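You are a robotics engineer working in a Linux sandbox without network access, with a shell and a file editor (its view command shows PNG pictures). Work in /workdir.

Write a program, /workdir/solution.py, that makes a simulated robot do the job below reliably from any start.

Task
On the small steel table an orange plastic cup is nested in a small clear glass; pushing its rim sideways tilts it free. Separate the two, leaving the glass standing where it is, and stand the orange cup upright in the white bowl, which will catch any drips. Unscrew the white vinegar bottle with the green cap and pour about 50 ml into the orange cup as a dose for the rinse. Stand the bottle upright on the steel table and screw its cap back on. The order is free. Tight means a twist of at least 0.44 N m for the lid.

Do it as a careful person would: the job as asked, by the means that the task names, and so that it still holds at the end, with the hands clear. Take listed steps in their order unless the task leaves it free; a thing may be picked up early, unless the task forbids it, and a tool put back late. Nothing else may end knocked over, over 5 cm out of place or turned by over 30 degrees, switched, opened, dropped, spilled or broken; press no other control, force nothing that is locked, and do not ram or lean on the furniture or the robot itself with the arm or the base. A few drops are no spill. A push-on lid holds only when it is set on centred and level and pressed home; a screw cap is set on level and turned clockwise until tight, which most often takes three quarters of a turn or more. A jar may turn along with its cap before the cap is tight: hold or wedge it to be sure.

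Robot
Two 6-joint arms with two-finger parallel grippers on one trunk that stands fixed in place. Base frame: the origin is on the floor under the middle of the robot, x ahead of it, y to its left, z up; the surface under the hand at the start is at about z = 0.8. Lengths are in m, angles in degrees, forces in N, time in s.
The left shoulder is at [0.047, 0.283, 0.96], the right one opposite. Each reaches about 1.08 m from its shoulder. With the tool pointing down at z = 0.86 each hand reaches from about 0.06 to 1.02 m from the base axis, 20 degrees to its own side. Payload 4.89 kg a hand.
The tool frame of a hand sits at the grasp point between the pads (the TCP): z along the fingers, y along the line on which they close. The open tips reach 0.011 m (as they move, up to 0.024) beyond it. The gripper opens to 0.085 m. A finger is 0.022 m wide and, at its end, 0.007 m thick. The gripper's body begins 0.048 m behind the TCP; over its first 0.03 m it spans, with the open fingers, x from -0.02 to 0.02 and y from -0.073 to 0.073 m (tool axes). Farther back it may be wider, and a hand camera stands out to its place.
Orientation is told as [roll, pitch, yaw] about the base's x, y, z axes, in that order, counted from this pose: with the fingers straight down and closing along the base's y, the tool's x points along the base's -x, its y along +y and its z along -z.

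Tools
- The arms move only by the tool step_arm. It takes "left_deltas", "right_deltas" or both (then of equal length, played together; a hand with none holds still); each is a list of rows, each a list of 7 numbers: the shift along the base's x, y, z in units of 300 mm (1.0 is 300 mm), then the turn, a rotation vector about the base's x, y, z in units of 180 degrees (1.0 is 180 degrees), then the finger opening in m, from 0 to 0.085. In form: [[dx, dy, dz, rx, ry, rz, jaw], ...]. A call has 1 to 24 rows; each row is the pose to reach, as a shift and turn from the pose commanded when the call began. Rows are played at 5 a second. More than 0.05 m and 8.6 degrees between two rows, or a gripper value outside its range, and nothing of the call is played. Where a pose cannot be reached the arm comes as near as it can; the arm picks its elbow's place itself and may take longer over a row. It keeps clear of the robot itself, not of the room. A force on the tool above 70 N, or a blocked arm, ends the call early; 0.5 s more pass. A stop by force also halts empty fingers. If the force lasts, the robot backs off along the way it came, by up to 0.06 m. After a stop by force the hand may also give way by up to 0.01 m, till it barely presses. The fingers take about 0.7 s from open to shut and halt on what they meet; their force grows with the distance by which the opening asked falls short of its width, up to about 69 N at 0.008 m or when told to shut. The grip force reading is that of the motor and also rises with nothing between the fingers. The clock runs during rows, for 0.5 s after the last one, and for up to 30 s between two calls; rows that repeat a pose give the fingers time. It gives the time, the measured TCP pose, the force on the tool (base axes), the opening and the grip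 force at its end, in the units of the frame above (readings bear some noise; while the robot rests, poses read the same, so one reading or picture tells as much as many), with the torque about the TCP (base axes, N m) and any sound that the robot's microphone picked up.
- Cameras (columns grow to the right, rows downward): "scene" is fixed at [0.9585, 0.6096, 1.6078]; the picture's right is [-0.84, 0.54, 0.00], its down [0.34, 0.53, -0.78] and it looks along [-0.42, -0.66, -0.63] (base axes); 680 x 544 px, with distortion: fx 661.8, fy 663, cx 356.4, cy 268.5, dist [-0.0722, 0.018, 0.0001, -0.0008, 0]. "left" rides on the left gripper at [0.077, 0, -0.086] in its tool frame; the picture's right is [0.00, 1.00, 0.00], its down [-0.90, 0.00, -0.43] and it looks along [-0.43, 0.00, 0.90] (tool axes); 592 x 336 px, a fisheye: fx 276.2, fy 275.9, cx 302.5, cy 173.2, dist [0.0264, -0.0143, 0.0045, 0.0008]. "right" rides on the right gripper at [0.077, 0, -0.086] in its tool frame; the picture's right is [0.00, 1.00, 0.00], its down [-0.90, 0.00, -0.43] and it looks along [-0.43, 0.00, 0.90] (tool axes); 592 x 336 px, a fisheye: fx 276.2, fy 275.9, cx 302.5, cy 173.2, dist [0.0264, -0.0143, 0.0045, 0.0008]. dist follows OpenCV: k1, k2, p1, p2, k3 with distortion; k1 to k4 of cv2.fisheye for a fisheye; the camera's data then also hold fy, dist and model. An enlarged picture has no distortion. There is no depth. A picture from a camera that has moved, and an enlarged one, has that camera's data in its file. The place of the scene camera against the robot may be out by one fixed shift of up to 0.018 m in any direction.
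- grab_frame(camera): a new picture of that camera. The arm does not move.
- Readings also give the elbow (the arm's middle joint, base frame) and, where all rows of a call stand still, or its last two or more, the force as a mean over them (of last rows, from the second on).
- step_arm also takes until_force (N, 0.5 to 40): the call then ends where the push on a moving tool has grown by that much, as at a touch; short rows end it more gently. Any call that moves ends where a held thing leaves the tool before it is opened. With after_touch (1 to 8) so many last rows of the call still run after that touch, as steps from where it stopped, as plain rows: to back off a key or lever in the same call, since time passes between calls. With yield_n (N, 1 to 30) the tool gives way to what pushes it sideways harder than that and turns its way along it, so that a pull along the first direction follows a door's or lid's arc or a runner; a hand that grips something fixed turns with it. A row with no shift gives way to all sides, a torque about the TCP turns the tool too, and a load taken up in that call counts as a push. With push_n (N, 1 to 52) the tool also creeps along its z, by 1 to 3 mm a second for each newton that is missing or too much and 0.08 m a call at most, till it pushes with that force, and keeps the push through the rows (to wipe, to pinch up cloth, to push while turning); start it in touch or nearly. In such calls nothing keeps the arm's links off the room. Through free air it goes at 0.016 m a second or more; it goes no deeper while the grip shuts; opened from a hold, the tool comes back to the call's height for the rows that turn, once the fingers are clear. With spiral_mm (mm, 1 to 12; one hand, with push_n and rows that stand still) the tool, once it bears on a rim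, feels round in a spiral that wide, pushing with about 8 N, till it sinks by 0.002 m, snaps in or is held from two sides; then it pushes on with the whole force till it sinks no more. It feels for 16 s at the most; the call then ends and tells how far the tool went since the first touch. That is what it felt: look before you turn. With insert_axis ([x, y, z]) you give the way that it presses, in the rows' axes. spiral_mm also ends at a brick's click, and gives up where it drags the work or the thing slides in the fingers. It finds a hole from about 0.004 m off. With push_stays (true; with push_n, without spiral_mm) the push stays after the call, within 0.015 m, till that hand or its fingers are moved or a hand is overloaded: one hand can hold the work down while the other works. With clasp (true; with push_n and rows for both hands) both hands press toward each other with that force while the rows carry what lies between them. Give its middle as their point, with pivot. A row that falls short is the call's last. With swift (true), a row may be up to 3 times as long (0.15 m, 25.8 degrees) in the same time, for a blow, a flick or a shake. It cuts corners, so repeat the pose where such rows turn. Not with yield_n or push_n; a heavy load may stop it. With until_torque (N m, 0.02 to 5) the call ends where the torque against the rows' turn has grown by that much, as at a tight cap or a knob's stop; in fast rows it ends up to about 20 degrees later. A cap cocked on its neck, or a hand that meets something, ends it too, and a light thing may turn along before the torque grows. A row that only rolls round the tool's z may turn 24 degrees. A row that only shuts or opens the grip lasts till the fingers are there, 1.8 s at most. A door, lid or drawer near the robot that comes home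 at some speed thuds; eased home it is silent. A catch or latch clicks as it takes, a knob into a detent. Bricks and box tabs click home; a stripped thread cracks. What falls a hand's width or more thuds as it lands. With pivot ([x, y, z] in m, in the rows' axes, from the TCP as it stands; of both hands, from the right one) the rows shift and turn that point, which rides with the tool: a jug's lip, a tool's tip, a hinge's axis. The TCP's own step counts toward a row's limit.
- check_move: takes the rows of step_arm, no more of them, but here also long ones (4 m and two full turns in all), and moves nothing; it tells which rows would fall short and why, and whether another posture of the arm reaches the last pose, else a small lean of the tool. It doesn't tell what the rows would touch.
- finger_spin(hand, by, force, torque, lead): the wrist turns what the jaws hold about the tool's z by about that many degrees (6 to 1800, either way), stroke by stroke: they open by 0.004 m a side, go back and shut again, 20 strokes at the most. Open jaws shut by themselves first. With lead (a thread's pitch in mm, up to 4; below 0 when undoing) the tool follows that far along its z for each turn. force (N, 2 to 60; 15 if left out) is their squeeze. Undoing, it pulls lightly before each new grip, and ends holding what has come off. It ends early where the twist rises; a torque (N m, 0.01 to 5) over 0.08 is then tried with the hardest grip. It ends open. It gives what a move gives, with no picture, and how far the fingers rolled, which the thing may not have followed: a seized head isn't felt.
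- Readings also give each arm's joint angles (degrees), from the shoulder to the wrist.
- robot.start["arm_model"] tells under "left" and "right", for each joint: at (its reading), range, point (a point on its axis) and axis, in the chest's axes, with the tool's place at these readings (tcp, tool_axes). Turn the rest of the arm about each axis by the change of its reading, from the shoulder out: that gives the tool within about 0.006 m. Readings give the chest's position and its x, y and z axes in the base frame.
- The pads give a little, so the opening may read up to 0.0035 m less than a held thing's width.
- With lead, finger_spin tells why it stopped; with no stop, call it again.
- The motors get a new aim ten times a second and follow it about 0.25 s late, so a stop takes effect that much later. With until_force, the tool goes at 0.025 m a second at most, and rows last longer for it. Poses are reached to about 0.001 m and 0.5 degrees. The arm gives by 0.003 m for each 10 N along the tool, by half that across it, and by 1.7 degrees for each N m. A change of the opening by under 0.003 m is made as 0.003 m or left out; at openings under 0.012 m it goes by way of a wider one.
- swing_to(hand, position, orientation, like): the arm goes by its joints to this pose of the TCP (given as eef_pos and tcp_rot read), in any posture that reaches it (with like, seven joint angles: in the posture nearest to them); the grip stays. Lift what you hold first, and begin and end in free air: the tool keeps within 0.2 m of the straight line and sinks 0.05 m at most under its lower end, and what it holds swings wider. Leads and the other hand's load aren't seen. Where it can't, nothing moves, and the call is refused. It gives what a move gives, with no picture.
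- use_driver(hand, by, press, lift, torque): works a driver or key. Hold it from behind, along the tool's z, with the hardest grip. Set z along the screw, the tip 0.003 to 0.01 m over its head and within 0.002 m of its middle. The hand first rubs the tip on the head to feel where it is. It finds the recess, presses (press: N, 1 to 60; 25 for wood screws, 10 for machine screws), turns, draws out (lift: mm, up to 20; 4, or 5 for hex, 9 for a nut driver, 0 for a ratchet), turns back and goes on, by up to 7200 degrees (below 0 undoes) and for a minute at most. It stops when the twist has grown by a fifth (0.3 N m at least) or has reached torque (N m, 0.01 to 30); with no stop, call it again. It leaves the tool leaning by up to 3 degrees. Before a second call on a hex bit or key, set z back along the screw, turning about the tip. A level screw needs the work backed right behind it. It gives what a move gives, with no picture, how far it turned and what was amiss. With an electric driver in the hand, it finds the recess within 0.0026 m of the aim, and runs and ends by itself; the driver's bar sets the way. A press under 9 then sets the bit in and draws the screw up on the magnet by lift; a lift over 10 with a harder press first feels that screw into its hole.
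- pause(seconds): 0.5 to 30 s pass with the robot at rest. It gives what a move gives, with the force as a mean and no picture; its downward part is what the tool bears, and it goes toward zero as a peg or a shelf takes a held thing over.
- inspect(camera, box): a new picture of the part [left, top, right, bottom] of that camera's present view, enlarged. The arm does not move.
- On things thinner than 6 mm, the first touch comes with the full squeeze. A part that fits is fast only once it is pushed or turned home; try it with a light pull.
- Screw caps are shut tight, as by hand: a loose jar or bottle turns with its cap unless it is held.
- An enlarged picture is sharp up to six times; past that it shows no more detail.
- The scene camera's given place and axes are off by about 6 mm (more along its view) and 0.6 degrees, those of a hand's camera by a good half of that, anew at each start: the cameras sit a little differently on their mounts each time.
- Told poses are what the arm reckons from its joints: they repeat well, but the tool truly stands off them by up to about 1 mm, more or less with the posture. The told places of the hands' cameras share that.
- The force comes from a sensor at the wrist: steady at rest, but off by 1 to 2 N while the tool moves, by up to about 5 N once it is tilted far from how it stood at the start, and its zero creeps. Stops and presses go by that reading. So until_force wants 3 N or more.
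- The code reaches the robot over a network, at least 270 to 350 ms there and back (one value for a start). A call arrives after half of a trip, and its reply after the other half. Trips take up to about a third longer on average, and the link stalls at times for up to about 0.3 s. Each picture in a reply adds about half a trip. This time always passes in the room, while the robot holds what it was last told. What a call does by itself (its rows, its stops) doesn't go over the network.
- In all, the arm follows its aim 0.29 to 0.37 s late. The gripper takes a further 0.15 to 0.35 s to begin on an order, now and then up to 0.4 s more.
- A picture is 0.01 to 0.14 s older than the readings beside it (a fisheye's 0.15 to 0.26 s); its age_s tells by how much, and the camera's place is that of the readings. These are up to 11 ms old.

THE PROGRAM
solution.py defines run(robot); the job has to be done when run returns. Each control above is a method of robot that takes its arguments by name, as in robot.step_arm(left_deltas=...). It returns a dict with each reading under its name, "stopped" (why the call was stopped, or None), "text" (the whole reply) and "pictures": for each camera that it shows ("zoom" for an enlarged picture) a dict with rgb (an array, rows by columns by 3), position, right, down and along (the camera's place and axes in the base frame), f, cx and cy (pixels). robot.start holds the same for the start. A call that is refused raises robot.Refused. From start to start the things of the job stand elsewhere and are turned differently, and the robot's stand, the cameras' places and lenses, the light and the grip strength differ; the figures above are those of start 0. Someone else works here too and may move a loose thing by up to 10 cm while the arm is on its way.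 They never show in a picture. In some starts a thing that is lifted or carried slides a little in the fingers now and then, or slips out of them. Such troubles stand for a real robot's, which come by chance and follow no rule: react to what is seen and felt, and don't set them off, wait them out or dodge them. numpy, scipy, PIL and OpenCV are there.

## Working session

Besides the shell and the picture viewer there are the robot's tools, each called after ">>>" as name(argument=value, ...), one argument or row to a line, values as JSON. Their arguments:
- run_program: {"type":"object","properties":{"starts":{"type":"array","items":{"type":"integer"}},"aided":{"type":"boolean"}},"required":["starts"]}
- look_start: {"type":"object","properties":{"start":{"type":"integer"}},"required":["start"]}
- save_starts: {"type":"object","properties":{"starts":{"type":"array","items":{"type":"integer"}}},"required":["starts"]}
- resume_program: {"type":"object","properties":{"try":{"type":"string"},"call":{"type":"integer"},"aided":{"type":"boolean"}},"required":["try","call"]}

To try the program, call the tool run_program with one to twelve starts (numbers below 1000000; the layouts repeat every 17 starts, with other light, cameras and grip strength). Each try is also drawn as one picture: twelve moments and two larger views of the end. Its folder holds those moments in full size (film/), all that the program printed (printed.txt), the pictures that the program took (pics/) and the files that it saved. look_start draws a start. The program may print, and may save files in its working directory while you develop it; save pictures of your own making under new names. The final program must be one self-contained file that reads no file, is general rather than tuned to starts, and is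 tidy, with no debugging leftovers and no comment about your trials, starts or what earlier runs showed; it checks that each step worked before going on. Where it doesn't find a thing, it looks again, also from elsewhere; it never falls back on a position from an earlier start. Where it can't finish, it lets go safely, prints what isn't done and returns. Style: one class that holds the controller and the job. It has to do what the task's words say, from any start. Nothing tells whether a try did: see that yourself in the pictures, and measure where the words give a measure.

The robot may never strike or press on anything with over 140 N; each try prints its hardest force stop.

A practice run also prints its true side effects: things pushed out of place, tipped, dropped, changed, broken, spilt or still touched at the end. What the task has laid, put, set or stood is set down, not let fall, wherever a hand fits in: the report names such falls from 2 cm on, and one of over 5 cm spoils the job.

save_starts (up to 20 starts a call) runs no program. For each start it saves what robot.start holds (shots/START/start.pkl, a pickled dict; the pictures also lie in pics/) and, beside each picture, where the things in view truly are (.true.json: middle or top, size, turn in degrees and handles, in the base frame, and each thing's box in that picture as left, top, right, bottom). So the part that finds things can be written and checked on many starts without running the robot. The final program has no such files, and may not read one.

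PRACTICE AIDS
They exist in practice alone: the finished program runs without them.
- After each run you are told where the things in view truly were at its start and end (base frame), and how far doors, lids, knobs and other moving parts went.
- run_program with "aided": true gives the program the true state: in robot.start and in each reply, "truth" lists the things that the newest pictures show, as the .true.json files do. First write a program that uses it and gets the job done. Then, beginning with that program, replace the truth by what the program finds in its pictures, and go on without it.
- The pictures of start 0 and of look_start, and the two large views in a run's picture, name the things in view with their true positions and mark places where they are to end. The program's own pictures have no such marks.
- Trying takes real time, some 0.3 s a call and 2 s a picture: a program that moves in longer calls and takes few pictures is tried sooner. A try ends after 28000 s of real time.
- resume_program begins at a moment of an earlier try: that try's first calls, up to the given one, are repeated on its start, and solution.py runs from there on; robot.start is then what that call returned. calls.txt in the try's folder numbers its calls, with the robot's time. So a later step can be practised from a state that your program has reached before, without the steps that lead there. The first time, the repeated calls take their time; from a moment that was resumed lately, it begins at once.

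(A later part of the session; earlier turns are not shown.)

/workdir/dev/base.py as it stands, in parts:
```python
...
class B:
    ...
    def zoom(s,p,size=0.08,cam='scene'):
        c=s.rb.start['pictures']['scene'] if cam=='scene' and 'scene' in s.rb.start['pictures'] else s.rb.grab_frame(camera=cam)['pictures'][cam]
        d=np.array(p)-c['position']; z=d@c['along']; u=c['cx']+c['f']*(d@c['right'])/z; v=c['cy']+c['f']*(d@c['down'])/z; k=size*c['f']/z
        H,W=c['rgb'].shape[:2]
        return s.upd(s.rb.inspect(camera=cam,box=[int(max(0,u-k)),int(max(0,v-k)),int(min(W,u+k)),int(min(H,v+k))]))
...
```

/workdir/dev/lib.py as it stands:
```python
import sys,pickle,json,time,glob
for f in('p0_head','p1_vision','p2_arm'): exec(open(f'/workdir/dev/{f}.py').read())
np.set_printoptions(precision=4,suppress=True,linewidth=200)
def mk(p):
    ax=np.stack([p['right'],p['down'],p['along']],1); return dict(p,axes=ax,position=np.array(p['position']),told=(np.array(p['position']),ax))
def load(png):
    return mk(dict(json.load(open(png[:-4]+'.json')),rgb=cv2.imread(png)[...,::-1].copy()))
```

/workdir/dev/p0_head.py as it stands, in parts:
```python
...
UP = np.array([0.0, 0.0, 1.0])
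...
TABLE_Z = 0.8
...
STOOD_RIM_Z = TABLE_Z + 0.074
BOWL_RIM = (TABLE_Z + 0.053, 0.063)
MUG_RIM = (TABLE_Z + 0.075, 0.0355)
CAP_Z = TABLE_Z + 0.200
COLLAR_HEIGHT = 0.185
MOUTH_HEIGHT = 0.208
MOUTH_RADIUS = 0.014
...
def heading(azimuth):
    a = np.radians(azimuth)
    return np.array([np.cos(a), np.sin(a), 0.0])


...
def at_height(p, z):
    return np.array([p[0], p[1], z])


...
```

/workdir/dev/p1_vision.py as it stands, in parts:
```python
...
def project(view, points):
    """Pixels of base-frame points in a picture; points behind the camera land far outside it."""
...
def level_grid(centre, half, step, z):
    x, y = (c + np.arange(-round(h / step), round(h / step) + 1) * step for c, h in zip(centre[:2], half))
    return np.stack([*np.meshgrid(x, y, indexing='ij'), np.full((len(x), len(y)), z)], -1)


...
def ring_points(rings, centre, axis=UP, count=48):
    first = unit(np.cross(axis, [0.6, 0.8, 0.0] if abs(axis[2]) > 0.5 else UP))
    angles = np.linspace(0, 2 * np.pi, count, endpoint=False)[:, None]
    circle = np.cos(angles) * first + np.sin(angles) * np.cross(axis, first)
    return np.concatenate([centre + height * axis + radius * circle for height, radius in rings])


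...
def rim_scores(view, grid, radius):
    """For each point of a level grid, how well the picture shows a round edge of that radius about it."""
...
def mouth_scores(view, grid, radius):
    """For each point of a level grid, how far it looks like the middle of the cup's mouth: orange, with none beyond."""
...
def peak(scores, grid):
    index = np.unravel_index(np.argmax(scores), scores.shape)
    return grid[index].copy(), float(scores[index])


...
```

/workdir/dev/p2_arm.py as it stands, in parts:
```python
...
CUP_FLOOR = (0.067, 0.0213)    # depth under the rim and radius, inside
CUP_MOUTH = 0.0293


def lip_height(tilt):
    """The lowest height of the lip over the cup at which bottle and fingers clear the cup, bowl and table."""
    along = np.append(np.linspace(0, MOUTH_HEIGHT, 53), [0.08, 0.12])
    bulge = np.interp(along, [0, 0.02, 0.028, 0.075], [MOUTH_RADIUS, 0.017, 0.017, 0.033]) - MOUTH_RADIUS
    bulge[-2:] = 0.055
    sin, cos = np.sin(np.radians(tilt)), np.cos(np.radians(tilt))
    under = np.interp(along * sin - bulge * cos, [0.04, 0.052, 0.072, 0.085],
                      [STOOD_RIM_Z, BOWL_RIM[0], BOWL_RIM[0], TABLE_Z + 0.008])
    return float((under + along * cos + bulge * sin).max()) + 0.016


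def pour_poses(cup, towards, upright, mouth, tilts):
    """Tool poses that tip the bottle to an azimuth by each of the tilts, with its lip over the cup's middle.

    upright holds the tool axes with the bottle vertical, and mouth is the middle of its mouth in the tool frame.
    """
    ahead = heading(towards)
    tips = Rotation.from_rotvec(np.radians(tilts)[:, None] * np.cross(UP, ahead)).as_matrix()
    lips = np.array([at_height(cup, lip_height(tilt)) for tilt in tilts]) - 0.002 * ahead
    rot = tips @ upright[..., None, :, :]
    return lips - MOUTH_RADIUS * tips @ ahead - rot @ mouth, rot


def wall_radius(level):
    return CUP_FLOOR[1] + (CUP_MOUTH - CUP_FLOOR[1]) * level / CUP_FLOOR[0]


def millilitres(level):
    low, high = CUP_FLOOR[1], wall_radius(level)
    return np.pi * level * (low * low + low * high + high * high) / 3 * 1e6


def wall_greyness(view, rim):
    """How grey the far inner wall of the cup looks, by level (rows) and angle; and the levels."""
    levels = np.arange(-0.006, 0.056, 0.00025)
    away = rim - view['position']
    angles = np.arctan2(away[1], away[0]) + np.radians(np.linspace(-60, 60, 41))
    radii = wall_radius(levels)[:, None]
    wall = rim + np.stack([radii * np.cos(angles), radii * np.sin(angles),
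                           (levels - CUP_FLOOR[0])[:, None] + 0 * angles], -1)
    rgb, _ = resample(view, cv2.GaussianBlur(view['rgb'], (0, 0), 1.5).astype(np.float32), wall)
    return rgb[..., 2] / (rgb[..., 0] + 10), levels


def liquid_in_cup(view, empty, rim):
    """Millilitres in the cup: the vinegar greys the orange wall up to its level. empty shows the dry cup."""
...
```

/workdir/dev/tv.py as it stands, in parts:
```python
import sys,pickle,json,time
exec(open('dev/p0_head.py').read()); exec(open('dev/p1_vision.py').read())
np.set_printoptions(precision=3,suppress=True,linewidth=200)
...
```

```bash
cd /workdir; python3 - <<'EOF'
s=open('dev/p2_arm.py').read()
a=s.index('def lip_height'); b=s.index('def wall_radius')
s=s[:a]+'''def lip_height(tilt):
    """The lowest height of the lip over the cup at which the bottle clears the cup, the bowl and the table."""
    along = np.linspace(0, MOUTH_HEIGHT, 53)
    bulge = np.interp(along, [0, 0.02, 0.028, 0.075], [MOUTH_RADIUS, 0.017, 0.017, 0.033]) - MOUTH_RADIUS
    sin, cos = np.sin(np.radians(tilt)), np.cos(np.radians(tilt))
    under = np.interp(along * sin - bulge * cos, [0.034, 0.046, 0.072, 0.085],
                      [STOOD_RIM_Z, BOWL_RIM[0], BOWL_RIM[0], TABLE_Z + 0.008])
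    return max(float((under + along * cos + bulge * sin).max()) + 0.015, STOOD_RIM_Z + 0.021)


def pour_poses(cup, towards, upright, mouth, tilts):
    """Tool poses that tip the bottle to an azimuth by each of the tilts; from DRY_TILT on, its lip is over the cup.

    upright holds the tool axes with the bottle vertical, and mouth is the middle of its mouth in the tool frame.
    """
    ahead = heading(towards)
    tips = Rotation.from_rotvec(np.radians(tilts)[:, None] * np.cross(UP, ahead)).as_matrix()
    lips = np.array([at_height(cup, lip_height(tilt)) - np.interp(tilt, [0, DRY_TILT], [0.075, 0.002]) * ahead
                     for tilt in tilts])
    rot = tips @ upright[..., None, :, :]
    return lips - MOUTH_RADIUS * tips @ ahead - rot @ mouth, rot


'''+s[b:]
s=s.replace("CUP_MOUTH = 0.0293\n","CUP_MOUTH = 0.0293\nDRY_TILT = 44.0                # nothing runs out of the bottle up to this tilt\nTILTS = np.array([0, 15, 30, DRY_TILT, 55, 65, 75, 82, 90, 98, 106])\n")
s=s.replace("levels = np.arange(-0.006, 0.056, 0.00025)","levels = np.arange(-0.006, 0.048, 0.00025)").replace("np.linspace(-60, 60, 41)","np.linspace(-45, 45, 41)")
open('dev/p2_arm.py','w').write(s)

s=open('dev/p0_head.py').read()
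s=s.replace("MUG_RIM =","CUP_RADIUS = 0.0305\nMUG_RIM =").replace("COLLAR_HEIGHT = 0.185","SEATED_CAP_Z = TABLE_Z + 0.204\nGRIP_HEIGHT = 0.110\nCOLLAR_HEIGHT = 0.185")
open('dev/p0_head.py','w').write(s)
EOF
cat > dev/tp.py <<'EOF'
exec(open('dev/lib.py').read())
for t in(0,10,20,30,40,50,55,60,65,70,75,80,85,90,95,100): print(t,round(lip_height(t),4),end='; ')
print([ (h,round(millilitres(h),1)) for h in(0.01,0.02,0.025,0.03,0.067)])
fs=sorted(glob.glob('runs/006_start0/pics/*zoom.png'))[-7:]
e=load(fs[0]); g=level_grid([0.426,0.132],[0.05,0.05],0.0004,STOOD_RIM_Z); rim,sc=peak(rim_scores(e,g,0.0300)+mouth_scores(e,g,0.0305),g); print(rim,sc)
for p in fs: print(p,liquid_in_cup(load(p),e,rim))
im=load(fs[-1])['rgb'].copy()
for h,r in((0,0.0305),(0,CUP_MOUTH),(-0.067,CUP_FLOOR[1]),(-0.07,0.0228)):
    for u in project(e,ring_points([(h,r)],rim)): cv2.circle(im,tuple(int(round(x)) for x in u),1,(0,255,255),-1)
cv2.imwrite('m.png',cv2.resize(im[40:400,100:480,::-1],None,fx=3,fy=3))
EOF
python3 dev/tp.py; grep -v '^ ' runs/006_start0/printed.txt | tail -12 | cut -c1-220
```

```text
0 1.097; 10 1.0971; 20 1.07; 30 1.0299; 40 0.9946; 50 0.9713; 55 0.9579; 60 0.9435; 65 0.9281; 70 0.9132; 75 0.906; 80 0.9001; 85 0.8961; 90 0.895; 95 0.895; 100 0.895; [(0.01, 15.1), (0.02, 31.8), (0.025, 40.9), (0.03, 50.4), (0.067, 135.9)]
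[0.424  0.1332 0.874 ] 0.9747388958930969
runs/006_start0/pics/166_zoom.png 0.0
runs/006_start0/pics/174_zoom.png 0.0
runs/006_start0/pics/183_zoom.png 0.0
runs/006_start0/pics/192_zoom.png 0.0
runs/006_start0/pics/200_zoom.png 0.0
runs/006_start0/pics/209_zoom.png 42.25446691907014
runs/006_start0/pics/211_zoom.png 43.18999994896504
78 t 229.5 left [0.487, 0.2194, 0.9059] [-88.8, 11.9, 60.3] F [-5.69, 4.06, -1.29] T [0.02, 0.26, -0.12] w 0.0633 60.9 []
72 t 233.0 left [0.4864, 0.2182, 0.8959] [-88.4, 17.8, 60.2] F [-5.99, 3.48, -0.49] T [0.05, 0.34, 0.03] w 0.0633 60.4 []
78 t 236.4 left [0.4866, 0.2188, 0.9057] [-89.0, 12.1, 60.0] F [-6.22, 3.97, -1.38] T [0.01, 0.22, -0.08] w 0.0633 61.5 []
72 t 239.7 left [0.4866, 0.2187, 0.8959] [-88.7, 17.6, 60.1] F [-5.99, 3.42, -1.36] T [-0.01, 0.23, -0.03] w 0.0633 60.7 []
78 t 243.0 left [0.4868, 0.219, 0.9057] [-88.9, 12.2, 60.0] F [-5.77, 4.16, -1.87] T [-0.02, 0.18, -0.14] w 0.0633 60.9 []
72 t 246.3 left [0.4864, 0.2179, 0.8953] [-88.6, 17.9, 60.5] F [-6.48, 3.97, -1.32] T [-0.02, 0.22, -0.03] w 0.0633 60.8 []
78 t 249.7 left [0.4868, 0.2191, 0.9064] [-88.8, 11.7, 60.1] F [-6.59, 4.24, -1.03] T [0.02, 0.24, -0.05] w 0.0633 61.2 []
81 [-2.1  -1.94 -1.94 -1.93 -1.93 -1.9  -1.91] [0.  1.3 2.7 4.  5.4 6.7 8. ]
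83 [-1.6  -1.73 -1.68 -1.67 -1.69 -1.71 -1.68] [0.  1.4 2.7 4.1 5.4 6.7 8.1]
85 [-1.2  -1.05 -1.09 -1.08 -1.09 -1.1  -1.06] [0.  1.3 2.7 4.  5.3 6.7 8. ]
87 [-0.9  -0.85 -0.87 -0.86 -0.86 -0.86 -0.87] [0.  1.3 2.7 4.  5.3 6.7 8. ]
89 [-0.5  -0.43 -0.31 -0.26 -0.22 -0.14 -0.12] [0.  1.4 2.7 4.  5.3 6.7 8. ]
```

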